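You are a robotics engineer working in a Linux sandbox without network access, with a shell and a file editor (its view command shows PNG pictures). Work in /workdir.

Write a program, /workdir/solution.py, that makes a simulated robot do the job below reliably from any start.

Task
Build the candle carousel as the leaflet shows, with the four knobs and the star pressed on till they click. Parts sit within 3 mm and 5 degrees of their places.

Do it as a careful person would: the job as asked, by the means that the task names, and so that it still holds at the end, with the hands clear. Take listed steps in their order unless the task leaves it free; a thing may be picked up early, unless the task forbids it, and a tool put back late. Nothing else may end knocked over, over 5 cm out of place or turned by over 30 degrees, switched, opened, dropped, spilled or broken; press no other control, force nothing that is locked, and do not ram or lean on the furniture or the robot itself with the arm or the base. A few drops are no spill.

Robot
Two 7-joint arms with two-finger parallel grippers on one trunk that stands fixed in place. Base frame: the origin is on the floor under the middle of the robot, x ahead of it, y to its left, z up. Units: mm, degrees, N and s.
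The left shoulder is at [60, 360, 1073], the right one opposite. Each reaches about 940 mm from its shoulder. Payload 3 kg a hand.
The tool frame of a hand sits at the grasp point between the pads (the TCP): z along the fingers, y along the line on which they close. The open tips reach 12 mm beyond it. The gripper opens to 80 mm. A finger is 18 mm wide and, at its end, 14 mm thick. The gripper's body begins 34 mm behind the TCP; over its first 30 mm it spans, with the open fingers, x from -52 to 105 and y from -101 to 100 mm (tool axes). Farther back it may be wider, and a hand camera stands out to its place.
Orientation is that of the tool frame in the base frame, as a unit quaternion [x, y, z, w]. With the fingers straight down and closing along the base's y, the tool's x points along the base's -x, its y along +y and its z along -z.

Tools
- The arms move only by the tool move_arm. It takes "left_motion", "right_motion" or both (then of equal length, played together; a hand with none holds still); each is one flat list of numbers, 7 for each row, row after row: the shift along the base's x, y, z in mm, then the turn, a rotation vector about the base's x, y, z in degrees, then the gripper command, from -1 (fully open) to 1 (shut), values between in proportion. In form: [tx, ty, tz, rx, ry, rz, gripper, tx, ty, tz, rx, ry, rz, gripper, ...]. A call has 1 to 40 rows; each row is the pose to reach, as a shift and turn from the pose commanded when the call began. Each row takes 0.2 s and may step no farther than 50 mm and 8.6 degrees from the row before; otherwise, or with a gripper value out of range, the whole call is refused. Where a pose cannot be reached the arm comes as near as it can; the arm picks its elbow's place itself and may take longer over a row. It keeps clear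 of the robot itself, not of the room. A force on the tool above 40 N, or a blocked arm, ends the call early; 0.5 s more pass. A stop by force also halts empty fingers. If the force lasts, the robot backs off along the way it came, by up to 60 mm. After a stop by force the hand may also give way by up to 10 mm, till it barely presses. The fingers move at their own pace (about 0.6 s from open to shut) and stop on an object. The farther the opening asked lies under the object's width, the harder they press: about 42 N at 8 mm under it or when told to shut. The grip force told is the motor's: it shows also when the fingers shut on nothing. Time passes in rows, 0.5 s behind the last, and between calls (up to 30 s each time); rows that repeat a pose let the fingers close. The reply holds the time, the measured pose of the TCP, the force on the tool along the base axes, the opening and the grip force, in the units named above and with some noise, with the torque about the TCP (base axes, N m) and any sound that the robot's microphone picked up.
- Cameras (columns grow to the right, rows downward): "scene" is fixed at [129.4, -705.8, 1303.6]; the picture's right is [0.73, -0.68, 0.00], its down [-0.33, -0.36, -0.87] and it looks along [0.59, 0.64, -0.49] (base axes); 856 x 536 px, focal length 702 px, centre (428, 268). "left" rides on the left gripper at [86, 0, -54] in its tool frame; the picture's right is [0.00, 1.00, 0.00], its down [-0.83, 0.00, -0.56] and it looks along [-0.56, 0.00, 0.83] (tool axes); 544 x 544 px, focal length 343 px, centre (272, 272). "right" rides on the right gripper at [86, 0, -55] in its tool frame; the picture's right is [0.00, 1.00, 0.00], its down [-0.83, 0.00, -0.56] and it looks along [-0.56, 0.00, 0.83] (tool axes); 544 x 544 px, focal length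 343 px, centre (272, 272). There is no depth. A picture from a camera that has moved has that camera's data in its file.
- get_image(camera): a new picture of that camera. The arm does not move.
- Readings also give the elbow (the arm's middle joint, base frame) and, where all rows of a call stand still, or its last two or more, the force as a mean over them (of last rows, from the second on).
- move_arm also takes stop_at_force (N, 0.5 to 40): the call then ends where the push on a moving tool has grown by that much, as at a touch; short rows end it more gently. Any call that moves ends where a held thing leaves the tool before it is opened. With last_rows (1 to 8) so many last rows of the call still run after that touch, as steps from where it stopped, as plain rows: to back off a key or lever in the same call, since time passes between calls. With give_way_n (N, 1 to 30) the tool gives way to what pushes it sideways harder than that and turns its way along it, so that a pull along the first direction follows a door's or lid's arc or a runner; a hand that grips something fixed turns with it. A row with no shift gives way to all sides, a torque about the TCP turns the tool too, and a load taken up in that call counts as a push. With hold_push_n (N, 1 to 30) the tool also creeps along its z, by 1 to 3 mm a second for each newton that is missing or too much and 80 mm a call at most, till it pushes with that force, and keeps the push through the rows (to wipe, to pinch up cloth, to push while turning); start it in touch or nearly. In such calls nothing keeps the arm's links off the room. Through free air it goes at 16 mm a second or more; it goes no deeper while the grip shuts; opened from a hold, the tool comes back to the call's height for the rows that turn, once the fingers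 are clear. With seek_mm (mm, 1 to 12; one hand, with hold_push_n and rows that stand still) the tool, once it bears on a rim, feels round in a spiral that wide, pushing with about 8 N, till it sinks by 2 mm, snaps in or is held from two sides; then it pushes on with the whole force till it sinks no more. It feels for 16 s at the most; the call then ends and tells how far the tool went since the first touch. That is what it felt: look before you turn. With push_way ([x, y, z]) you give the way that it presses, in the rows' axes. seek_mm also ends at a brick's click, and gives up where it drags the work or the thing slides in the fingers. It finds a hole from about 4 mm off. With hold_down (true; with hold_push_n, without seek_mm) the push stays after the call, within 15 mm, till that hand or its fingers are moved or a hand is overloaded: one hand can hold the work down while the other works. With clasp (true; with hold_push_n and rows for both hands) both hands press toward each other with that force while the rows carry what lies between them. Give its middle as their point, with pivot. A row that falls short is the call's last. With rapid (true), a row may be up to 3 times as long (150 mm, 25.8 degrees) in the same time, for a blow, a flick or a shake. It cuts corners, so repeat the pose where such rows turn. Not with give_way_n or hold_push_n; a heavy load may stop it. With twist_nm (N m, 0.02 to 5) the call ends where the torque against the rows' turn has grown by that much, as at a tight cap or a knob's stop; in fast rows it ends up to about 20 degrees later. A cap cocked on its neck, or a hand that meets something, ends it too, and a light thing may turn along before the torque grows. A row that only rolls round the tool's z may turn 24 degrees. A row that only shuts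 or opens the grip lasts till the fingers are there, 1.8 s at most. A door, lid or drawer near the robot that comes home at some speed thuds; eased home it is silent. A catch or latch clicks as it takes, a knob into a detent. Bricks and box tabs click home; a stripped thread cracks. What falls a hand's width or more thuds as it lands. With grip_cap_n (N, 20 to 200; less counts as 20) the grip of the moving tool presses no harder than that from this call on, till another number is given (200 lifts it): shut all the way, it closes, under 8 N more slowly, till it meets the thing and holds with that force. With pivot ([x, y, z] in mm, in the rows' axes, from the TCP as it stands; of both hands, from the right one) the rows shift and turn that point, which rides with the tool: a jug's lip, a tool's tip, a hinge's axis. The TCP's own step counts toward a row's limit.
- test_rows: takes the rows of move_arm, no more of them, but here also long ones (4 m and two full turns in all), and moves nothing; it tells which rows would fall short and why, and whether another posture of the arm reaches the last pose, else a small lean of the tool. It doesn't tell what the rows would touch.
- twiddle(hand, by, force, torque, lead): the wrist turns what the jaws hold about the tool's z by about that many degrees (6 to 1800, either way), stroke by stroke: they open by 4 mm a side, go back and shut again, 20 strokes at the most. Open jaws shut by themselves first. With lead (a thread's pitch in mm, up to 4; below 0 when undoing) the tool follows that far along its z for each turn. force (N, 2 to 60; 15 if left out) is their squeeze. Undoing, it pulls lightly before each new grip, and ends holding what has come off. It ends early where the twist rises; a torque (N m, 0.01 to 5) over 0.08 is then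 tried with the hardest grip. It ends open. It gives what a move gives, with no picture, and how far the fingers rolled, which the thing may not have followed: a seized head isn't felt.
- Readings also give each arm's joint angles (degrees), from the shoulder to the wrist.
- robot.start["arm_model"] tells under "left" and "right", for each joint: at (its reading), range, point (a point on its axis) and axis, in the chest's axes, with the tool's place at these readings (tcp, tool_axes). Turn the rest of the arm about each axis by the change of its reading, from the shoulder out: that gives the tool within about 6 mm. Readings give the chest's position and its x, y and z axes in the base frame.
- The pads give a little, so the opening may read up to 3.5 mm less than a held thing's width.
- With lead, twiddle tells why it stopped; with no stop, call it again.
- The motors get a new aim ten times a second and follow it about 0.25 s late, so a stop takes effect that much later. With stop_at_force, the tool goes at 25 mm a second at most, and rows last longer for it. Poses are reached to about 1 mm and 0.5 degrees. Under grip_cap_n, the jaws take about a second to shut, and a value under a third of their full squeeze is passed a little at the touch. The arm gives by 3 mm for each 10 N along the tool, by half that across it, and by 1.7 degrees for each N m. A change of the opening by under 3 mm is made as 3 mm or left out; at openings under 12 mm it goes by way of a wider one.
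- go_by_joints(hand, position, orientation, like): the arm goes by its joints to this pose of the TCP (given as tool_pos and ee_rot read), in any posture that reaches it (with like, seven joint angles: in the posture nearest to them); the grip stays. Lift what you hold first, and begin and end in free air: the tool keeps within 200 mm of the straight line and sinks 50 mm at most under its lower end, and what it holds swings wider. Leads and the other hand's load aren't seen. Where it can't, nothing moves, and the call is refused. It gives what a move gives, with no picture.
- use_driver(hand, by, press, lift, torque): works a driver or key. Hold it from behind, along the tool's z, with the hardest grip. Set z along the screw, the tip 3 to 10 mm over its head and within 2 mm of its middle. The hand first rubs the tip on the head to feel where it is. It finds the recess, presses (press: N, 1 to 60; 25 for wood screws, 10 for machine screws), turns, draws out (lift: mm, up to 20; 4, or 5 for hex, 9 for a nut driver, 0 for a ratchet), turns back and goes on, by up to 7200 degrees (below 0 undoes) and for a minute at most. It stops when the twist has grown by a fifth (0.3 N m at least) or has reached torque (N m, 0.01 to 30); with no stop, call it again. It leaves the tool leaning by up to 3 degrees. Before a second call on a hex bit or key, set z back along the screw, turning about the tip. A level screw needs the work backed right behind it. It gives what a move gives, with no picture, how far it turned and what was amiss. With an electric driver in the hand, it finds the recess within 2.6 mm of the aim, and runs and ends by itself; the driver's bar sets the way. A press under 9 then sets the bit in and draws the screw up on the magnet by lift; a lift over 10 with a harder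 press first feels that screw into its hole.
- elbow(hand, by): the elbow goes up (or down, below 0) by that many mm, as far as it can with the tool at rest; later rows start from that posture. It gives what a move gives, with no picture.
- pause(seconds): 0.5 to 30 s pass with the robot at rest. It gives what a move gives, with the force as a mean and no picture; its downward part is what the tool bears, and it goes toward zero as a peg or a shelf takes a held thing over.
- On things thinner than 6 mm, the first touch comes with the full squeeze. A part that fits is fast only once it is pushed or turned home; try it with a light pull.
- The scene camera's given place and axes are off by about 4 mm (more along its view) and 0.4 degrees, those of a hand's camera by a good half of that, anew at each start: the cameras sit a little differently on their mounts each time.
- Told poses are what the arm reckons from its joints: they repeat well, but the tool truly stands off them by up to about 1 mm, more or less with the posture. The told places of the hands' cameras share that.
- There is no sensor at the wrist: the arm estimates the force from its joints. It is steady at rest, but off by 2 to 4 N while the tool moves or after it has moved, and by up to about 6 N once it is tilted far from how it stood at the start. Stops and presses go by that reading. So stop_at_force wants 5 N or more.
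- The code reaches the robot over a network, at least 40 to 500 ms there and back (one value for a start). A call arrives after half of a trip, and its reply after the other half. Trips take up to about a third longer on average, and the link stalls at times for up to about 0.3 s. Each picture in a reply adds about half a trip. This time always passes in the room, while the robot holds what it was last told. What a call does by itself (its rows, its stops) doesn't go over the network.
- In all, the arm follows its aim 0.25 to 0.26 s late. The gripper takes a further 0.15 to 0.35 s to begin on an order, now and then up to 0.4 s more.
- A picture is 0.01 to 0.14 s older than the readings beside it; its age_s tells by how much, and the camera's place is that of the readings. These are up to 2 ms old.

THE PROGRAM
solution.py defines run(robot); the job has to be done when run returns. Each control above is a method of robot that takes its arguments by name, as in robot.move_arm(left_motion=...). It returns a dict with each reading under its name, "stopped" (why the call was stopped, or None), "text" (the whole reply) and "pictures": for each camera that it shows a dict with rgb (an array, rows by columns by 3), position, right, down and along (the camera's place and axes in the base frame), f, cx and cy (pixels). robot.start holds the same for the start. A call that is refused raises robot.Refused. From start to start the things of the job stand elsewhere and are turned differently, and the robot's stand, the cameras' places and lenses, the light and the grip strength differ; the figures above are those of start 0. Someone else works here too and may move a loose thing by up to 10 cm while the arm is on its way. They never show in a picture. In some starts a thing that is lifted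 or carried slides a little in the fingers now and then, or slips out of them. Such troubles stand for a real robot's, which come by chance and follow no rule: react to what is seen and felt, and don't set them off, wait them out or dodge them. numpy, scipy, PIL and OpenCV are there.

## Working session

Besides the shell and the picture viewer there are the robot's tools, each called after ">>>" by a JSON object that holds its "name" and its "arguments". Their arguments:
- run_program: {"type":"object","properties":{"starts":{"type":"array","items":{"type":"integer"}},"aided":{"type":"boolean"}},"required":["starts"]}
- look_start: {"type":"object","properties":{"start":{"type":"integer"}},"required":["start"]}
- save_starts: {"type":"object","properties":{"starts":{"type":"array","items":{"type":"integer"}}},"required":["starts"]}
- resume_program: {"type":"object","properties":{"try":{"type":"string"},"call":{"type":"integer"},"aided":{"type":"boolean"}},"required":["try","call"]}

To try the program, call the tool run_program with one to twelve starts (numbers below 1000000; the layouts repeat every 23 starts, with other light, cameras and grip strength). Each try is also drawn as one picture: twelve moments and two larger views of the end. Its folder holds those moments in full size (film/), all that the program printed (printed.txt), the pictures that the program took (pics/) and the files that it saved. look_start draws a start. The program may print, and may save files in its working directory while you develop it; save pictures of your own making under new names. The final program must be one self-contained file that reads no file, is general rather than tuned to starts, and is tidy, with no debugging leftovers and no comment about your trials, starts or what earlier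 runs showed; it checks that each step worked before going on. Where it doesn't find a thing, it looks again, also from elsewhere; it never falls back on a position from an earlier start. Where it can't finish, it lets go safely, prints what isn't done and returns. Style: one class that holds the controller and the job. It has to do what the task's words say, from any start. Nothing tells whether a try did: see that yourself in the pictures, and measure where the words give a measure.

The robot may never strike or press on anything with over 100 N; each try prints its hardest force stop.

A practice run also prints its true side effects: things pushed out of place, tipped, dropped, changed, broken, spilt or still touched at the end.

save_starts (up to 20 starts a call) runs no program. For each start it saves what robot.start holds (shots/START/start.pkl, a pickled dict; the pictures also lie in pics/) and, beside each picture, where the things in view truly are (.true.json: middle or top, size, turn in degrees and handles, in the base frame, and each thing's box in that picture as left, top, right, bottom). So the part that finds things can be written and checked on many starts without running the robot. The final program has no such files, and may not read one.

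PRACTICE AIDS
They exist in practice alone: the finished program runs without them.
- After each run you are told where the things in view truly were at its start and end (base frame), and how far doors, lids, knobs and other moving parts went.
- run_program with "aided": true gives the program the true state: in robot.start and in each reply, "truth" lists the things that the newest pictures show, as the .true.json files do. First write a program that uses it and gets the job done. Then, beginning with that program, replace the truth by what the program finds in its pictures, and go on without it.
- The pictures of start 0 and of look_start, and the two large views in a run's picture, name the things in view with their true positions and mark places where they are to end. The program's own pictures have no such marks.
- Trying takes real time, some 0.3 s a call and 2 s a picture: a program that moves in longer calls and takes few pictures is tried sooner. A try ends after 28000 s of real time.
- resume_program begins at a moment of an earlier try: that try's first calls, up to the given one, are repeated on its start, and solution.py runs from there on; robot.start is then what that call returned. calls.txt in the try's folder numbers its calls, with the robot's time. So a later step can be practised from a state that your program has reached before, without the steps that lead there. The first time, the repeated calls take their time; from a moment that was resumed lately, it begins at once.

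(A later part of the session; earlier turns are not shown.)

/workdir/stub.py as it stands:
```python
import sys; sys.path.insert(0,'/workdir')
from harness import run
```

>>> {"name": "resume_program", "arguments": {"try": "037_start65", "call": 318, "aided": true}}

```text
start 65: the program ran to its end; ended at 798 s after 17 calls; force stops 0; side effects: none; picture: runs/043_start65/film.png
truly, at the start (base frame, mm): carousel base middle [756.0, 134.0, 758.0], turned -86.0 degrees; steel spindle middle [826.0, 300.0, 833.0], turned -91.0 degrees; white turntable middle [670.0, 481.0, 769.0], turned -32.0 degrees; fir tree middle [835.0, 349.0, 775.0], turned -122.0 degrees; fir tree middle [787.0, 348.0, 775.0], turned 151.0 degrees; fir tree middle [596.0, 242.0, 767.0], turned -54.0 degrees; turned pillar middle [835.0, -60.0, 814.0], turned -90.0 degrees; turned pillar middle [835.0, -115.0, 814.0], turned -90.0 degrees; turned pillar middle [775.0, -60.0, 814.0], turned -90.0 degrees; turned pillar middle [775.0, -115.0, 814.0], turned -90.0 degrees; red cross brace middle [864.0, -276.0, 756.0], turned -73.0 degrees; little red candle middle [680.0, -70.0, 778.0], turned -90.0 degrees; little red candle middle [680.0, -136.0, 778.0], turned -90.0 degrees; little red candle middle [680.0, -202.0, 778.0], turned -90.0 degrees; little red candle middle [680.0, -268.0, 778.0], turned -90.0 degrees; fan wheel middle [851.0, 508.0, 759.0], turned 79.0 degrees
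truly, at the end (base frame, mm): carousel base middle [641.0, 132.0, 758.0], turned -90.0 degrees; steel spindle middle [641.0, 133.0, 843.0], turned -148.0 degrees; white turntable middle [642.0, 133.0, 795.0], turned -66.0 degrees; fir tree middle [612.0, 120.0, 815.0], turned -72.0 degrees; fir tree middle [645.0, 165.0, 815.0], turned 70.0 degrees; fir tree middle [668.0, 113.0, 815.0], turned 87.0 degrees; turned pillar middle [592.0, 82.0, 824.0], turned -74.0 degrees; turned pillar middle [591.0, 181.0, 824.0], turned -106.0 degrees; turned pillar middle [690.0, 182.0, 824.0], turned -134.0 degrees; turned pillar middle [691.0, 83.0, 824.0], turned -29.0 degrees; red cross brace middle [864.0, -276.0, 756.0], turned -73.0 degrees; little red candle middle [722.0, 133.0, 791.0], turned -90.0 degrees; little red candle middle [640.0, 213.0, 791.0], turned -119.0 degrees; little red candle middle [560.0, 132.0, 791.0], turned -56.0 degrees; little red candle middle [642.0, 52.0, 791.0], turned -45.0 degrees; fan wheel middle [851.0, 508.0, 759.0], turned 79.0 degrees
0 None None None None [('l base', None), ('pillar', None), ('pillar', None), ('pillar', None), ('pillar', None)]
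m 792.6 [592.5, 83.1, 878.0] [0.8, -0.4, -1.2] None [('l base', None), ('pillar', None), ('pillar', None), ('pillar', None), ('pillar', None)]
s None None None None [('l base', None), ('pillar', None), ('pillar', None), ('pillar', None), ('pillar', None)]
m 793.8 [592.6, 83.5, 889.9] [0.1, 0.2, -0.9] None [('l base', None), ('pillar', None), ('pillar', None), ('pillar', None), ('pillar', None)]
s None None None None [('l base', None), ('pillar', None), ('pillar', None), ('pillar', None), ('pillar', None)]
m 795.1 [592.4, 83.3, 900.9] [-0.9, -1.8, -2.6] None [('l base', None), ('pillar', None), ('pillar', None), ('pillar', None), ('pillar', None)]
s None None None None [('l base', None), ('pillar', None), ('pillar', None), ('pillar', None), ('pillar', None)]
m 796.3 [592.6, 83.0, 911.7] [-0.7, -1.5, -1.6] None [('l base', None), ('pillar', None), ('pillar', None), ('pillar', None), ('pillar', None)]
s None None None None [('l base', None), ('pillar', None), ('pillar', None), ('pillar', None), ('pillar', None)]
m 797.6 [592.6, 83.2, 912.0] [-1.1, -1.5, -1.3] None [('l base', None), ('pillar', None), ('pillar', None), ('pillar', None), ('pillar', None)]
s None None None None [('l base', None), ('pillar', None), ('pillar', None), ('pillar', None), ('pillar', None)]
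```

View /workdir/runs/038_start65/pics/365_right.png

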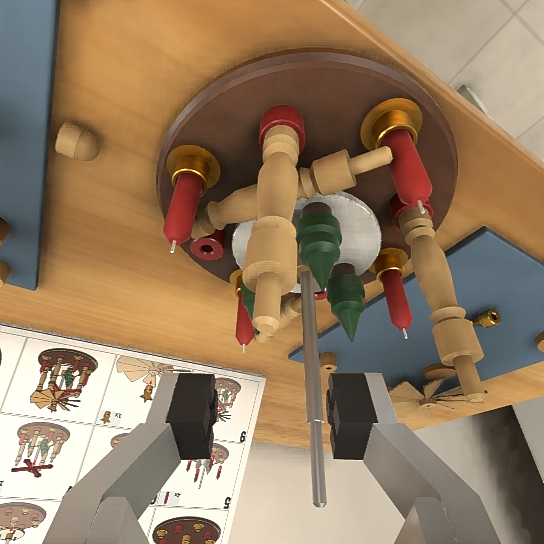

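```bash
cd /workdir && cp stub.py solution.py; cat src/c_parts.py
```

```text
# ---------------------------------------------------------------- the parts and the hand

TABLE, MAT = 740.0, 8.0

# Middle and half width of each colour in saturation, hue and brightness.
TONES = {
    "any": ((0, 0, 0), (99, 99, 99)),
    "red": ((1.00, -0.80, 4.0), (0.60, 0.52, 9.0)),
    "green": ((-0.03, 0.72, 4.0), (0.32, 0.45, 9.0)),
    "white": ((0.06, 0.06, 5.3), (0.22, 0.16, 0.7)),
    "steel": ((0.10, 0.06, 4.5), (0.32, 0.20, 9.0)),
    "dark": ((0.07, 0.05, 3.5), (0.40, 0.30, 1.1)),
    "wood": ((0.56, 0.21, 4.5), (0.15, 0.14, 9.0)),
    "brass": ((1.55, 0.73, 4.5), (0.88, 0.45, 9.0)),
    "brown": ((0.55, -0.05, 4.0), (0.28, 0.15, 9.0)),
    "blue": ((-0.34, 0.08, 4.0), (0.20, 0.18, 9.0)),
    "table": ((0.76, 0.25, 4.5), (0.20, 0.15, 9.0)),
}
COLOURS = list(TONES)

PILLAR_RING, CANDLE_RING, PEG_RING = 70.7, 82.0, 33.2


def base_shape():
    disc = lathe([(0, 0), (101, 0), (101, 16), (99, 18), (0, 18)], "brown")
    bush = [(0, 18), (11.75, 18), (11.75, 36), (4.8, 36), (3.3, 34.5), (3.3, 19), (0, 19)]
    socket = [(0, 18), (12, 18), (12, 33.5), (5.8, 33.5), (4.3, 32), (4.3, 18.5), (0, 18.5)]
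    cup = [(0, 18), (16, 18), (16, 20), (10.3, 20), (10.3, 34.5), (8.3, 34.5), (7.3, 33.5), (7.3, 20), (0, 20)]
    return make_shape(disc, lathe(bush, "brass"),
                      *[lathe(socket, "red", PILLAR_RING * toward(45 + 90 * k)) for k in range(4)],
                      *[lathe(cup, "brass", CANDLE_RING * toward(90 * k)) for k in range(4)])


def spindle_shape():
    shaft = [(0, 0), (2, 0), (3, 1), (3, 16), (4, 16), (4, 131), (2.7, 132), (2.7, 164.5), (1.5, 166), (0, 166)]
    return make_shape(tube(0, 11, 16, 22, "brass"), lathe(shaft, "steel"))


def turntable_shape():
    peg = [(0, 6), (3, 6), (3, 16), (2, 17), (0, 17)]
    return make_shape(lathe([(4.5, 1.5), (6, 0), (48.6, 0), (48.6, 6), (4.5, 6)], "white"), tube(4.5, 10, 6, 26, "wood"),
                      *[lathe(peg, "wood", PEG_RING * toward(120 * k)) for k in range(3)])


def tree_shape():
    trunk = [(0, 11), (3.4, 11), (3.4, 1.2), (4.6, 0), (8.8, 0), (8.8, 13), (0, 13)]
    crown = [(0, 13), (12.5, 13), (12.5, 23), (7, 25.5), (10, 25.5), (10, 33), (3.75, 37), (7.4, 37), (0.4, 54), (0, 54)]
    return make_shape(lathe(crown, "green"), lathe(trunk, "brown"))


def candle_shape():
    return make_shape(lathe([(0, 0), (6, 0), (7, 1), (7, 53.5), (3, 60), (0, 60)], "red"))


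def pillar_shape():
    return make_shape(lathe([(0, 0), (3, 0), (4, 1), (4, 14), (9, 14), (9, 24), (6, 27.25), (8.5, 31), (6, 34.5),
                             (9, 50), (8.25, 66), (6, 82), (8.5, 86), (6, 90), (9, 93), (9, 109), (4, 109), (4, 127),
                             (3, 128), (0, 128)], "wood"))


def brace_shape():
    arm = [(10, -7.5), (64, -7.5), (64, 7.5), (10, 7.5)]
    return make_shape(tube(4.8, 14, 0, 16, "red"),
                      *[tube(4.4, 11.5, 0, 8, "red", PILLAR_RING * toward(90 * k)) for k in range(4)],
                      *[plate(arm, 0, 8, "red", standing((0, 0, 0), 90 * k)) for k in range(4)])


def knob_shape():
    dome = [(9.6 * np.cos(a), 10.3 + 10.6 * np.sin(a)) for a in np.radians(np.arange(0, 90, 15))]
    return make_shape(lathe([(0, 9), (4.3, 9), (4.3, 1.2), (5.4, 0), (9.6, 0), *dome, (0, 20.9)], "wood"))


def fan_shape():
    blade = [(10, -3), (79.7, -16.2), (82.5, -13.5), (82.5, 13.5), (79.7, 16.2), (10, 3)]
    return make_shape(tube(2.8, 11.5, 0, 22, "wood"),
                      *[plate(blade, -1, 1, "wood", standing((0, 0, 12.2), 36 * k) @ pose(turn=(20, 0, 0)))
                        for k in range(10)])


def star_shape():
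    """Its middle is that of the plate, about which it looks nearly the same in five turns."""
    points = [(6.8 if k % 2 else 15.5) * toward(90 + 36 * k)[:2] for k in range(10)]
    shape = make_shape(lathe([(0, 9), (2.9, 9), (2.9, 1.2), (4.1, 0), (7.3, 0), (7.8, 0.5), (7.8, 12.7), (0, 18)], "brass"),
                       plate(points, -1.9, 1.9, "brass", pose((0, 0, 24), (90, 0, 0))))
    shape.middle, shape.radius = 24 * UP, 26.0
    return shape


def grip(at, width, dip, turns=24, azimuths=(0,), tilts=(-45, -32, -20, -10, 0, 10, 18, 25, 30, 34), asides=(0,), price=0):
    """A way to hold a part: the point between the pads, the width there, how far below it the fingers reach, in how
    many like places round the part it is found, the ways in which the fingers may point, and how far off the point."""
    return Record(at=np.array(at, float), width=width, dips=np.atleast_1d(dip), turns=turns, azimuths=azimuths,
                  tilts=tilts, asides=asides, price=price)


def crosswise(height, width, dip, turns=24, **more):
    """A grip on the sides of a lying part."""
    return grip((0, 0, height), width, dip, turns, (90, 270), **more)


def lengthwise(long, dip, turns=24):
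    """A grip on the ends of a lying part, to get it away from an edge that it has rolled against."""
    return grip((0, 0, long / 2), long, dip, turns, (0, 180), (-15, 0, 15), (0, -4, 4), 3)


def part(shape, host, seats, entry, upright, lying=(), tilts=(0,), period=0, lean=2.0, topples=None, holder=None,
         yaws=24, clicks=False):
    """A kind of part.

    host: the kind that it goes on. seats: its places on the base (for trees, on the turntable).
    entry: how far it goes down from where it meets the host. upright, lying: its grips. tilts: how it may rest.
    period: the turn after which it looks the same (0 if round). lean: how far it may lean when upright.
    topples: the lean up to which it rights itself (None if it cannot stand). holder: the cup that it comes in.
    yaws: in how many turns it may sit in its seat."""
    return Record(shape=shape, host=host, seats=seats, entry=entry, upright=upright, lying=lying, tilts=tilts,
                  period=period, lean=lean, topples=topples, holder=holder, yaws=yaws, clicks=clicks,
                  pushes=(20, 30) if clicks else (13,))


def ring_of(count, radius, height, first=0.0):
    return [pose(radius * toward(first + 360 * k / count) + height * UP) for k in range(count)]


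def holder_shape(radius, height, bore):
    return make_shape(tube(bore, radius, -2, height - 2, "table"))


PARTS = {
    "base": part(base_shape(), None, [np.eye(4)], 0, grip((0, 0, 29), 23.5, 8, 4, (0, 22, 45, 67)), period=90, lean=0.02),
    "spindle": part(spindle_shape(), "base", ring_of(1, 0, 20), 16, grip((0, 0, 145), 5.4, 10), [crosswise(115, 8, 3)],
                    (0, 93), holder=holder_shape(10, 16, 3.5)),
    "turntable": part(turntable_shape(), "spindle", ring_of(1, 0, 42), 144,
                      grip((PEG_RING, 0, 12), 6, 4.5, 3, (150, 165, 180, 195, 210)), period=120, lean=8, topples=0),
    "tree": part(tree_shape(), "turntable", ring_of(3, PEG_RING, 6), 11, grip((0, 0, 18), 25, 4),
                 [crosswise(20, 25, (10, 7, 3)), lengthwise(54, 8)], (0, 92), topples=8),
    "candle": part(candle_shape(), "base", ring_of(4, CANDLE_RING, 21), 14, grip((0, 0, 44), 14, 9),
                   [crosswise(42, 14, 5.5), lengthwise(60, 5)], (0, 90), topples=0, holder=holder_shape(14, 14, 7.5)),
    "pillar": part(pillar_shape(), "base", ring_of(4, PILLAR_RING, 20, 45), 14, grip((0, 0, 101), 18, 8),
                   [crosswise(101, 18, 7)], (0, 90), holder=holder_shape(11, 16, 4.5)),
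    "brace": part(brace_shape(), "pillar", [standing((0, 0, 129), 45)], 60, grip((42, 0, 4), 15, (10, 6, 2.5), 4, (0, 180)),
                  period=90, lean=6, topples=0, yaws=4),
    "knob": part(knob_shape(), "brace", ring_of(4, PILLAR_RING, 137, 45), 11, grip((0, 0, 6), 19, 4.3),
                 [crosswise(11, 19, (8.3, 4.5)), lengthwise(21, 7)], (0, 28, 90, 152, 180), topples=16, clicks=True),
    "fan": part(fan_shape(), "spindle", ring_of(1, 0, 154), 33, grip((0, 0, 19), 23, 2.5, 10, (0, 18)),
                period=36, lean=6, topples=0),
    "star": part(star_shape(), "fan", ring_of(1, 0, 176.5), 11, grip((0, 0, 26), 3.8, 7, 2, asides=(0, -5, 5)),
                 [crosswise(29, 29.5, 2.5, 1, price=2), crosswise(0.5, 15.6, (9, 5.5), 1, tilts=(-20, -10, 0, 10, 20)),
                  crosswise(3, 15.6, 6, 1, tilts=(-45, -32, 32)), lengthwise(39.5, 3.5, 1)],
                 (0, 103.3, -75.5), period=180, topples=18, clicks=True),
}

DOWN = pose(turn=(0, 180, 0))
CAMERA = pose((85.7, 0, -54), (0, -34.24, 0)) @ pose(turn=(0, 0, 90))


def pad_edges(opening):
    """The straight edges of both finger pads that the hand's camera sees, in the tool frame."""
    rows = []
    for side in (1, -1):
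        for a, b, out in (((8.7, 9, 10.0), (8.7, 3, 10.0), UP), ((10.16, 9.3, -5), (10.16, 9.3, 7), (0, side, 0)),
                          ((6, 7.98, -6.46), (-7, 7.98, -6.46), (0, side, 0)),
                          ((-8.7, 9.5, -5.33), (-8.7, 3, -5.33), (-1, 0, 0))):
            a, b = (np.add(end, (0, opening / 2, 0)) * (1, side, 1) for end in (a, b))
            eye, out = unit(CAMERA[:3, 3] - a), 0.1 * np.array(out)
            rows.append(edge_rows(along(a, b, 0.7), unit(b - a), out + eye, out - eye, 0.7))
    rows = np.vstack(rows)
    return Record(pieces=(), point=rows[:, :3], tangent=rows[:, 3:6], side_a=rows[:, 6:9], side_b=rows[:, 9:12],
                  span=rows[:, 12], colour=np.full(len(rows), COLOURS.index("dark")), sharp=np.ones(len(rows), bool))


@lru_cache(None)
def fingers(opening):
    """Both fingers in the tool frame."""
    pad, shank = [(0, -7), (15, -7), (14, 12), (0, 12)], [(7, -7), (17, -40), (29, -40), (15, -7)]
    frame = pose(turn=[[0, 0, 1], [1, 0, 0], [0, 1, 0]])
    return make_shape(*[plate(np.add(outline, (opening / 2, 0))[::side] * (side, 1), -10.5, 10.5, "any", frame)
                        for side in (1, -1) for outline in (pad, shank)])
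```

```bash
cd /workdir && cat src/f_room.py
```

```text
# ---------------------------------------------------------------- the table as a map of heights

MAP_LOW, MAP_STEP, MAP_SIZE = np.array([400.0, -780.0]), 1.5, np.array([500, 1100])


def cells(points):
    """Row and column in the map."""
    index = np.clip(np.round((points[..., :2] - MAP_LOW) / MAP_STEP).astype(np.int32), 0, MAP_SIZE - 1)
    return index[..., 1], index[..., 0]


def disc(radius):
    return cv2.getStructuringElement(cv2.MORPH_ELLIPSE, (2 * int(radius / MAP_STEP) + 1,) * 2)


def depth_in(mask):
    return np.minimum(cv2.distanceTransform(mask.astype(np.uint8), cv2.DIST_L2, 5), 200) * MAP_STEP


def place_of(rows, columns):
    return MAP_LOW + MAP_STEP * np.stack([columns, rows], -1)


def level(where, yaw=0.0):
    """A pose stood flat on the table, and turned by yaw."""
    return standing((*where[:2, 3], TABLE), heading(where[:3, 0]) + yaw)


def read_table(views, before):
    """The heights of mats, risers and leaflet, where mats and table lie bare, and the area of the table.
    The leaflet is read only once, before parts that are put up in front of it can hide it."""
    def layer(colour, height, least=0.5):
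        return (colour_volume(views, (), colour, (*MAP_LOW, height), (*MAP_SIZE, 1), MAP_STEP)[0] > least).astype(np.uint8)

    def large(mask, area=15000):
        outlines = cv2.findContours(mask, cv2.RETR_EXTERNAL, cv2.CHAIN_APPROX_SIMPLE)[0]
        return [outline for outline in outlines if cv2.contourArea(outline) * MAP_STEP ** 2 > area]

    blue = cv2.morphologyEx(layer("blue", TABLE + MAT), cv2.MORPH_OPEN, disc(4))
    wood = cv2.morphologyEx(layer("table", TABLE, 0.4), cv2.MORPH_OPEN, disc(6))
    mats, table = np.zeros_like(blue), np.zeros_like(blue)
    for outline in large(cv2.morphologyEx(blue, cv2.MORPH_CLOSE, disc(16))):
        cv2.fillConvexPoly(mats, np.round(cv2.boxPoints(cv2.minAreaRect(outline))).astype(np.int32), 1)
    for outline in large(cv2.morphologyEx(wood | mats, cv2.MORPH_CLOSE, disc(8))):
        cv2.fillConvexPoly(table, cv2.convexHull(outline), 1)
    risers = cv2.morphologyEx(layer("table", TABLE + 2 * MAT) * (depth_in(mats) > 6), cv2.MORPH_OPEN, disc(3))
    risers = cv2.drawContours(np.zeros_like(mats), large(risers, 480), -1, 1, cv2.FILLED)
    floor = TABLE + MAT * (mats + cv2.dilate(risers, disc(2)))

    white = cv2.morphologyEx(layer("white", TABLE + 2), cv2.MORPH_OPEN, disc(4))
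    white[:, :cells(np.array([860.0, 0.0]))[1]] = 0
    behind = np.cumsum(np.maximum.accumulate(cv2.dilate(white, np.ones((21, 3), np.uint8)), axis=1), axis=1)
    leaflet = TABLE + np.minimum(2.2 * MAP_STEP * behind, 210)
    leaflet = leaflet if before.leaflet is None else before.leaflet
    return Record(floor=np.maximum(floor, leaflet).astype(np.float32), leaflet=leaflet, table=table > 0,
                  bare=np.where(mats, blue, wood * (depth_in(1 - mats) > 4)) > 0)


def height_map(floor, placed):
    """The floor with (shape, pose) pairs on it. What overhangs counts as solid down to the floor."""
    top = floor.copy()
    for shape, where in placed:
        points = apply(where, np.vstack([shape.skin, shape.point]))
        np.maximum.at(top, cells(points), points[:, 2].astype(np.float32))
    return cv2.morphologyEx(top, cv2.MORPH_CLOSE, np.ones((7, 7), np.uint8))


def free_spots(bare, top, radius, start, near):
    """Places on bare mat or table with room for a part, spread out round its start and round another point.
    Each has a price: a short way and ground to spare are better."""
    depth, spots = depth_in(bare), []
    rows, columns = np.nonzero(depth > radius + 12)
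    places = np.column_stack([place_of(rows, columns), top[rows, columns]])
    for aim in [start] * 4 + [near] * 18:
        if len(places):
            spots.append(places[np.linalg.norm(places[:, :2] - aim, axis=1).argmin()])
            places = places[np.linalg.norm(places - spots[-1], axis=1) > 45]
    return [(spot, length(spot[:2] - start) / 250 + max(40 - depth[cells(spot)], 0) / 15) for spot in spots]


# ---------------------------------------------------------------- room and reach for the hand

def frustum(near, far, step):
    """Points on a block between two rectangles (x from, x to, y from, y to, z), without its far face."""
    near, far, points = np.array(near, float), np.array(far, float), []
    for share in np.linspace(0, 1, int(abs(far[4] - near[4]) / step) + 2):
        x0, x1, y0, y1, z = near + share * (far - near)
        xs, ys = (np.linspace(a, b, int((b - a) / step) + 2) for a, b in ((x0, x1), (y0, y1)))
        points += [(x, y, z) for x in xs for y in ys if not share or x in (xs[0], xs[-1]) or y in (ys[0], ys[-1])]
    return np.array(points)


@lru_cache(None)
def hand_points(opening):
    """Points on the fingers, the gripper's body, its camera and the wrist, in the tool frame."""
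    finger = np.vstack([frustum((-10, 10, 0, 14, 12), (-10, 10, 0, 15, -7), 4),
                        frustum((-10, 10, 7, 15, -7), (-11, 11, 7, 27, -33), 5)]) + (0, opening / 2, 0)
    wrist = [(*radius * toward(a)[:2], z) for z, radius in zip(range(-100, -260, -14), [46] * 4 + [60] * 8)
             for a in range(0, 360, 12)]
    return np.vstack([finger, finger * (1, -1, 1), wrist,
                      frustum((-22, 22, -101, 101, -33), (-33, 33, -103, 103, -100), 7),
                      frustum((-53, -22, -16, 16, -45), (-53, -22, -16, 16, -90), 6),
                      frustum((70, 90, -22, 22, -43), (70, 106, -22, 22, -58), 6),
                      frustum((26, 106, -22, 22, -58), (26, 100, -22, 22, -90), 7)]).astype(np.float32)


def spread(tools, points):
    """The points at each of many poses."""
    tools = np.asarray(tools, np.float32)
    return points.astype(np.float32) @ tools[:, :3, :3].transpose(0, 2, 1) + tools[:, None, :3, 3]


def arm_points(shoulder, tools):
    """For each tool pose, points on the underside of the wrist's housing and the forearm, with the elbow up."""
    z = tools[:, :3, 2]
    bend = tools[:, :3, 3] - 207 * z
    back = unit(unit(shoulder - bend) + 0.45 * UP)
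    across = unit(np.cross(z, back))
    centres = [bend + 88 * np.cross(across, z) + aside * across + behind * back
               for aside, behind in ((-70, 0), (0, 0), (70, 0), (0, 110), (70, 110), (0, 220))]
    bowl = [radius * toward(azimuth) - depth * UP for radius, depth, step in ((0, 66, 360), (28, 58, 45), (55, 38, 24))
            for azimuth in range(0, 360, step)]
    return (np.stack(centres, 1)[:, :, None] + bowl).reshape(len(tools), -1, 3)


def room_over(top, shunned=()):
    """A height map with, for levels 3 mm apart, the sideways gap (in quarter mm) to whatever stands higher.
    shunned: tool poses that should not be used again if there are others."""
    gaps = [cv2.convertScaleAbs(depth_in(top <= TABLE + 1 + 3 * k), alpha=4) for k in range(75)]
    return Record(top=top, gaps=np.array(gaps), shunned=shunned)


def side_room(room, world):
    """For each set of points, the gap between them and whatever stands higher than they do."""
    rows, columns = cells(world)
    above = (world[..., 2] - room.top[rows, columns]).min(1) > 0.6
    levels = np.clip(np.ceil((world[..., 2] - TABLE - 1) / 3).astype(np.int32), 0, len(room.gaps) - 1)
    return above * (room.gaps[levels, rows, columns].min(1) / 4 - 1)


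def hand_turn(azimuth, tilt):
    """The fingers point along the azimuth, tilted from straight down; above 0 the camera is underneath."""
    return pose(turn=(0, 0, azimuth)) @ pose(turn=(0, -tilt, 0)) @ DOWN


def wrist_of(shoulder, tools):
    """For tool poses: how far the wrist is from the shoulder, and how far the hand is twisted outward."""
    x, z, place = tools[..., :3, 0], tools[..., :3, 2], tools[..., :3, 3] - shoulder
    flange = place - 207 * z
    stretch = np.linalg.norm(flange - 88 * unit(flange - (flange * z).sum(-1, keepdims=True) * z), axis=-1)
    level = x + x[..., 2:] / (1.001 - z[..., 2:]) * (z - UP)
    twist = np.degrees(np.arctan2(-level[..., 1], -level[..., 0]) - np.arctan2(flange[..., 1], flange[..., 0]))
    return stretch, wrap(-np.sign(shoulder[1]) * twist - 45) + 45


def strain(shoulder, tools):
    """How awkward tool poses are for an arm and its camera: 0 at ease, infinite out of reach."""
    stretch, twist = wrist_of(shoulder, tools)
    outward = (tools[..., :2, 2] * unit(tools[..., :2, 3] - shoulder[:2])).sum(-1)
    cost = (np.maximum(stretch - 675, 0) / 20) ** 2 + (np.maximum(abs(twist - 20) - 30, 0) / 110) ** 2
    cost += 4 * (1 + tools[..., 2, 2]) + 2 * (tools[..., 2, 0] < -0.6)
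    return np.where((stretch < 712) & (abs(twist - 45) < 150) & (outward < 0.68) & (tools[..., 2, 2] < -0.15), cost, np.inf)


def tightness(gap):
    return np.where(gap > 1.5, (np.maximum(11 - gap, 0) / 5) ** 2, np.inf)


def effort(shoulders, room, tools, opening):
    """For each arm and tool pose, how awkward and how tight it is."""
    cost = np.array([strain(shoulder, tools) for shoulder in shoulders])
    gap = np.where(np.isfinite(cost).any(0), np.inf, 0)
    for points in (hand_points(opening)[::9], hand_points(opening)):
        live = gap > 1.5
        if live.any():
            gap[live] = side_room(room, spread(tools[live], points))
    cost += tightness(gap)
    for shoulder, arm_cost in zip(shoulders, cost):
        live = np.isfinite(arm_cost)
        if live.any():
            arm_cost[live] += tightness(side_room(room, arm_points(shoulder, tools[live])) / 3 - 3)
    for tool in room.shunned:
        cost += 1.5 * (np.linalg.norm((tools - tool) * (100, 100, 100, 2), axis=(1, 2)) < 45)
        cost += 0.6 * (np.linalg.norm((tools - tool)[:, :2, 3], axis=1) < 6)
    return cost


def between(a, b, step, turn_step=7.5):
    """Poses on the straight way from a to b, without a."""
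    turn = turn_of(b[:3, :3] @ a[:3, :3].T)
    count = int(max(length(b[:3, 3] - a[:3, 3]) / step, length(turn) / turn_step)) + 1
    return [pose(a[:3, 3] + share * (b[:3, 3] - a[:3, 3]), pose(turn=share * turn)[:3, :3] @ a[:3, :3])
            for share in np.arange(1, count + 1) / count]


def swept(shoulder, a, b):
    """Poses from a to b that twist the hand the way round that the wrist allows."""
    leans = [swing(-UP, end[:3, 2]) for end in (a, b)]
    first, last = (heading(-(pose(turn=-lean) @ end)[:3, 0]) for lean, end in zip(leans, (a, b)))
    twist = -np.sign(shoulder[1]) * (wrist_of(shoulder, b)[1] - wrist_of(shoulder, a)[1])
    twist += wrap(last - first - twist)
    count = int(max(length(b[:3, 3] - a[:3, 3]) / 30, (abs(twist) + length(leans[1] - leans[0])) / 7.5)) + 1
    return [pose(a[:3, 3] + share * (b[:3, 3] - a[:3, 3]), leans[0] + share * (leans[1] - leans[0]))
            @ hand_turn(first + share * twist, 0) for share in np.linspace(0, 1, count + 1)]


def lifts(shoulder, top, tools, points, margin=14.0):
    """How far each tool pose has to rise for the points and the arm to pass over everything."""
    world = np.concatenate([spread(tools, points), arm_points(shoulder, tools)], axis=1)
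    return np.maximum((cv2.dilate(top, disc(margin + 4))[cells(world)] - world[..., 2]).max(1) + margin, 0)


def route(shoulder, top, a, b, points):
    """A way from a that first rises, then sinks, and passes over everything. It ends over b if b is not in the clear."""
    tools = np.array(swept(shoulder, a, b))
    need = lifts(shoulder, top, tools, points) + tools[:, 2, 3]
    end = pose((*b[:2, 3], need[-1]), b[:3, :3])
    need = ndimage.maximum_filter1d(need, 3)
    tools[:, 2, 3] = np.minimum(np.maximum.accumulate(need), np.maximum.accumulate(need[::-1])[::-1])
    stops = [a, tools[0], *tools, tools[-1], end]
    return [tool for here, there in zip(stops, stops[1:]) for tool in between(here, there, 36, 7.6)]


def outlooks(shoulder, top, point):
    """Two poses from which an arm's camera sees a point well from different sides, and their cost."""
    tools = np.array([pose(point) @ hand_turn(azimuth, tilt) @ pose((0, 0, -65))
                      for azimuth, tilt in product(range(0, 360, 15), (-20, 0, 12, 24, 36))])
    rise = lifts(shoulder, top, tools, hand_points(80))
    tools[:, 2, 3] += rise
    eyes = unit((tools @ CAMERA)[:, :3, 3] - point)
    sight = point + eyes[:, None] * np.arange(30, 150, 4.0)[:, None]
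    blocked = (cv2.dilate(top, disc(7))[cells(sight)] > sight[..., 2]).any(1)
    cost = strain(shoulder, tools) + rise / 25 + 5 * blocked
    pairs = cost[:, None] + cost + np.where(eyes @ eyes.T < 0.8, 0, 20)
    return Record(cost=pairs.min(), tools=tools[list(np.unravel_index(pairs.argmin(), pairs.shape))])


# ---------------------------------------------------------------- choosing grasps

@lru_cache(None)
def turns_about(count):
    return np.array([standing((0, 0, 0), 360 * k / count) for k in range(count)])


def roll_of(kind, where):
    """How far a lying part is rolled about its own axis; 0 if it is round."""
    return 90 - heading(where[2]) if PARTS[kind].period else 0


def grasp_styles(kind, where):
    """The ways to hold a part as it rests: the tool in the part's frame, and the turns of the part that suit it too."""
    this, tipped, rolled, styles = PARTS[kind], angle(where[:3, 2], UP), roll_of(kind, where), []
    lying = tipped > 45 and bool(this.lying) and not 50 < rolled % 180 < 130
    for hold in this.lying if lying else [this.upright]:
        frame = standing(hold.at, -rolled) @ pose(turn=(-tipped, 0, 0)) if lying else pose(hold.at)
        deepest = apply(where, hold.at)[2] - apply(where, this.shape.skin)[:, 2].min() - 1.3 if lying else np.inf
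        for azimuth, tilt, dip, aside in product(hold.azimuths, hold.tilts, hold.dips, hold.asides):
            turn = hand_turn(azimuth, tilt)
            grasp = frame @ shifted(turn, (aside, 0, 12 * abs(turn[2, 2]) + 10 * abs(turn[2, 0]) - min(dip, deepest)))
            for gap in (8.0, 4.5):
                opening = int(hold.width + 2 * gap)
                if distance(this.shape, apply(grasp, hand_points(opening))).min() > 0.7:
                    styles.append(Record(grasp=grasp, width=hold.width, opening=opening, turns=turns_about(hold.turns),
                                         lying=lying, spare=max(min(dip, deepest) - hold.dips[-1], 3),
                                         cost=hold.price + (gap < 8) + 0.3 * (hold.dips[0] - dip + abs(aside))))
    return styles


def pick_costs(style, starts, shoulders, room):
    """The cost of a grasp for each arm, each start and each turn of the part."""
    tools = (np.array(starts)[:, None] @ style.turns).reshape(-1, 4, 4) @ style.grasp
    return style.cost + effort(shoulders, room, tools, style.opening).reshape(len(shoulders), len(starts), -1)


def access(kind, starts, shoulders, room):
    """For each of some starts that rest alike, the cost of the easiest grasp."""
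    return np.min([pick_costs(style, starts, shoulders, room).min((0, 2)) for style in grasp_styles(kind, starts[0])], axis=0)


def best_moves(kind, starts, goals, shoulders, room):
    """For each of some starts that rest alike, the cheapest move to one of the goals, each a (pose, price, seat).
    A star that lies flat is held too weakly to be carried over the carousel, so it is stood up first."""
    best = [Record(cost=np.inf) for _ in starts]
    if not (starts and goals):
        return best
    ends, prices = np.array([goal[0] for goal in goals]), np.array([goal[1] for goal in goals])
    for style in grasp_styles(kind, starts[0]):
        picks = pick_costs(style, starts, shoulders, room)
        if not np.isfinite(picks).any():
            continue
        puts = effort(shoulders, room, ends @ style.grasp, style.opening) + prices
        if kind == "star" and style.lying:
            puts[:, [seat is not None for _, _, seat in goals]] = np.inf
        for arm, i in np.ndindex(picks.shape[:2]):
            cost = picks[arm, i].min() + puts[arm].min()
            if cost < best[i].cost:
                start, (goal, _, seat) = starts[i] @ style.turns[picks[arm, i].argmin()], goals[puts[arm].argmin()]
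                best[i] = Record(cost=cost, arm=arm, style=style, start=start, goal=goal, seat=seat)
    return best


def set_downs(kind, rests, onward, leans, turns):
    """Goals for setting a part down on its way, from (pose, price) pairs and the onward move from each.
    It may be let go leaning a little."""
    shape = PARTS[kind].shape
    return [(shifted(rest @ turn @ resting(shape, lean), drop * UP), price + move.cost + 3 + lean / 10 + drop / 2, None)
            for (rest, price), move in zip(rests, onward) if move.cost < np.inf
            for turn, lean, drop in product(turns_about(turns), leans, (0, 3.5, 7) if kind == "knob" else (0, 3.5))]


def cheapest(options):
    return min(options, key=lambda option: option.cost)


def plan(kind, start, goals, spots, shoulders, room, later=None):
    """The next move for a part: to one of the goals, or else to a spot from which it gets there more easily.
    later: the room that there will be when its turn comes, if that is not now."""
    def best(ends):
        return best_moves(kind, [start], ends, shoulders, room)[0]

    def by_way_of(rests, leans, turns):
        onward = best_moves(kind, [rest for rest, _ in rests], goals, shoulders, later or room)
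        return set_downs(kind, rests, onward, leans, turns)

    this, move, stands = PARTS[kind], best([] if later else goals), []
    if move.cost > 7 and this.topples is not None:
        stands = by_way_of([(standing(spot), price) for spot, price in spots], {0, this.topples / 2, this.topples}, 24)
        move = cheapest([move, best(stands)])
    if move.cost > 10 and this.lying:
        goals, flat = goals + stands[::5], resting(this.shape, this.tilts[len(this.tilts) // 2], roll_of(kind, start))
        rests = [(standing(spot, yaw) @ flat, price) for spot, price in spots[::3] for yaw in range(0, 360, 30)]
        move = cheapest([move, best(by_way_of(rests, {0}, 1))])
    return move


def tools_behind(skin, way):
    """Tool poses with the shut fingers just behind a part that is to be pushed one way, and the price of each."""
    low, high, tools, prices = skin[:, 2].min(), skin[:, 2].max(), [], []
    for azimuth, tilt in product(range(0, 360, 30), (0, -32, 32)):
        turn = hand_turn(azimuth, tilt)
        tips = apply(turn, hand_points(0))
        for height in np.arange(low + 2.5, high - 3, 2.0):
            lift = (height - tips[:, 2].min()) * UP
            face, foot = skin[skin[:, 2] > height + 1], tips[tips[:, 2] + lift[2] < high + 1]
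            place = (face.mean(0) - foot.mean(0)) * (1, 1, 0)
            place += way * ((face @ way).min() - ((foot + place) @ way).max() - 4)
            tools += [shifted(turn, place + lift + aside * np.cross(way, UP)) for aside in (0, -6, 6)]
            prices += [(height - low) / 5 + aside for aside in (0, 1.5, 1.5)]
    return np.array(tools), np.array(prices)


def plan_shove(kind, start, table, shoulders, room):
    """A push with the shut fingers that gets a part out of a corner: the arm, the first tool pose and the shift."""
    skin, options = apply(start, PARTS[kind].shape.skin), [Record(cost=np.inf)]
    inland, in_open = depth_in(table), np.minimum(depth_in(room.top < TABLE + 50), 120)
    shifts = [far * toward(azimuth) for azimuth, far in product(range(0, 360, 20), (22, 40))]
    for shift, onward in zip(shifts, access(kind, [shifted(start, 0.75 * shift) for shift in shifts], shoulders, room)):
        path = skin + shift * np.linspace(0, 1, 9)[:, None, None] + 2 * UP
        blocked, end = (room.top[cells(path)] > path[..., 2]).mean(1), cells(path[-1])
        if blocked.max() > blocked[0] + 0.01 or blocked[-1] > 0.01 or inland[end].min() < 20:
            continue
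        tools, prices = tools_behind(skin, unit(shift))
        cost = prices + np.max([effort(shoulders, room, pose(share * shift) @ tools, 0) for share in (0, 0.5, 1)], axis=0)
        cost += min(onward, 20) - min(side_room(room, path[-1:])[0], 30) / 6 - in_open[end].min() / 10 - length(shift) / 20
        arm, best = np.unravel_index(cost.argmin(), cost.shape)
        options.append(Record(cost=cost.min(), arm=arm, tool=tools[best], shift=shift))
    return cheapest(options)
```

```bash
cd /workdir && ls -d runs/*start19 runs/*start42 2>/dev/null; grep -n "advance pillar\|let_go\|!! \|fit follow_base\|fit stands_at" runs/015_start19/log.txt | sed -n '/advance pillar/,$p' | cut -c1-150 | head -50
```

```text
runs/006_start19
runs/015_start19
runs/017_start19
runs/018_start19
runs/019_start19
runs/020_start19
605:> advance pillar  [776]
641:     fit follow_base 0.45/2019 (642.7 136.4 739.0 | t0.0 az-138 yaw-85.7) d[-0.2 -0.4 -1. ]
649:  > let_go left  [864]
651:  < let_go (688.2 190.8 757.6 | t0.1 az111 yaw-70.9)
655:     fit follow_base 0.39/2400 (642.5 136.8 739.2 | t0.0 az-114 yaw-85.6) d[-0.2 -0.5 -0.8]
659:     fit stands_at 0.43/794 (687.8 191.4 759.1 | t0.3 az-65 yaw-70.8) d[-0.8  1.  -0.9]
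663:> advance pillar  [868]
697:     fit follow_base 0.54/2681 (642.0 138.1 739.7 | t0.0 az128 yaw-85.5) d[ 0.2  0.3 -0.3]
704:  > let_go right  [912]
706:  < let_go (697.1 93.1 759.6 | t0.4 az-148 yaw79.4)
710:     fit follow_base 0.47/2891 (641.8 138.0 739.5 | t0.0 az127 yaw-85.5) d[ 0.1  0.5 -0.5]
714:     fit stands_at 0.55/738 (695.1 91.6 759.8 | t0.2 az-79 yaw79.4) d[-0.5 -0.4 -8.2]
718:> advance pillar  [917]
749:     fit follow_base 0.58/1983 (643.3 137.3 739.2 | t0.0 az-75 yaw-85.6) d[ 0.4 -0.3 -0.8]
756:  > let_go right  [956]
758:  < let_go (590.4 183.5 760.1 | t0.4 az178 yaw19.5)
762:     fit follow_base 0.50/2268 (643.4 137.3 739.5 | t0.0 az-69 yaw-85.5) d[ 0.3 -0.1 -0.5]
766:     fit stands_at 0.61/781 (589.1 182.8 759.7 | t0.3 az-151 yaw19.6) d[-0.6 -0.4 -4.3]
770:> advance pillar  [962]
797:     fit follow_base 0.54/2478 (643.1 138.1 739.6 | t0.0 az-107 yaw-85.5) d[ 0.  -0.1 -0.4]
804:  > let_go right  [1001]
806:  < let_go (597.3 84.7 760.6 | t0.1 az62 yaw34.4)
810:     fit follow_base 0.46/2574 (642.2 137.2 739.5 | t0.0 az-136 yaw-86.3) d[ 0.1 -0.  -0.5]
814:     fit stands_at 0.17/852 (593.6 79.8 769.9 | t1.7 az72 yaw33.5) d[-1.8 -4.3 -2.1]
821:     fit stands_at 0.13/1586 (591.4 79.8 758.6 | t2.5 az42 yaw33.5) d[-4.1 -4.3 -1.4]
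823:!! seat_part: RuntimeError('the pillar is not in its seat')
824:!! advance: RuntimeError('the pillar is not in its seat')
846:     fit stands_at 0.13/1536 (591.3 79.7 759.0 | t2.3 az45 yaw-86.4) d[-3.2 -3.2 -2. ]
870:> advance pillar  [1094]
883:!! advance: RuntimeError('there is no way to take the pillar')
904:     fit stands_at 0.13/1565 (591.7 80.1 759.1 | t1.2 az44 yaw-86.4) d[-2.9 -2.8 -1.4]
928:> advance pillar  [1178]
941:!! advance: RuntimeError('there is no way to take the pillar')
962:     fit stands_at 0.14/1543 (591.2 79.8 758.9 | t2.2 az43 yaw-86.5) d[-3.2 -3.4 -2.2]
986:> advance pillar  [1241]
999:!! advance: RuntimeError('there is no way to take the pillar')
1021:     fit stands_at 0.14/1536 (590.8 80.1 758.9 | t2.2 az35 yaw-86.4) d[-3.7 -2.9 -1.9]
1045:> advance pillar  [1303]
1058:!! advance: RuntimeError('there is no way to take the pillar')
```

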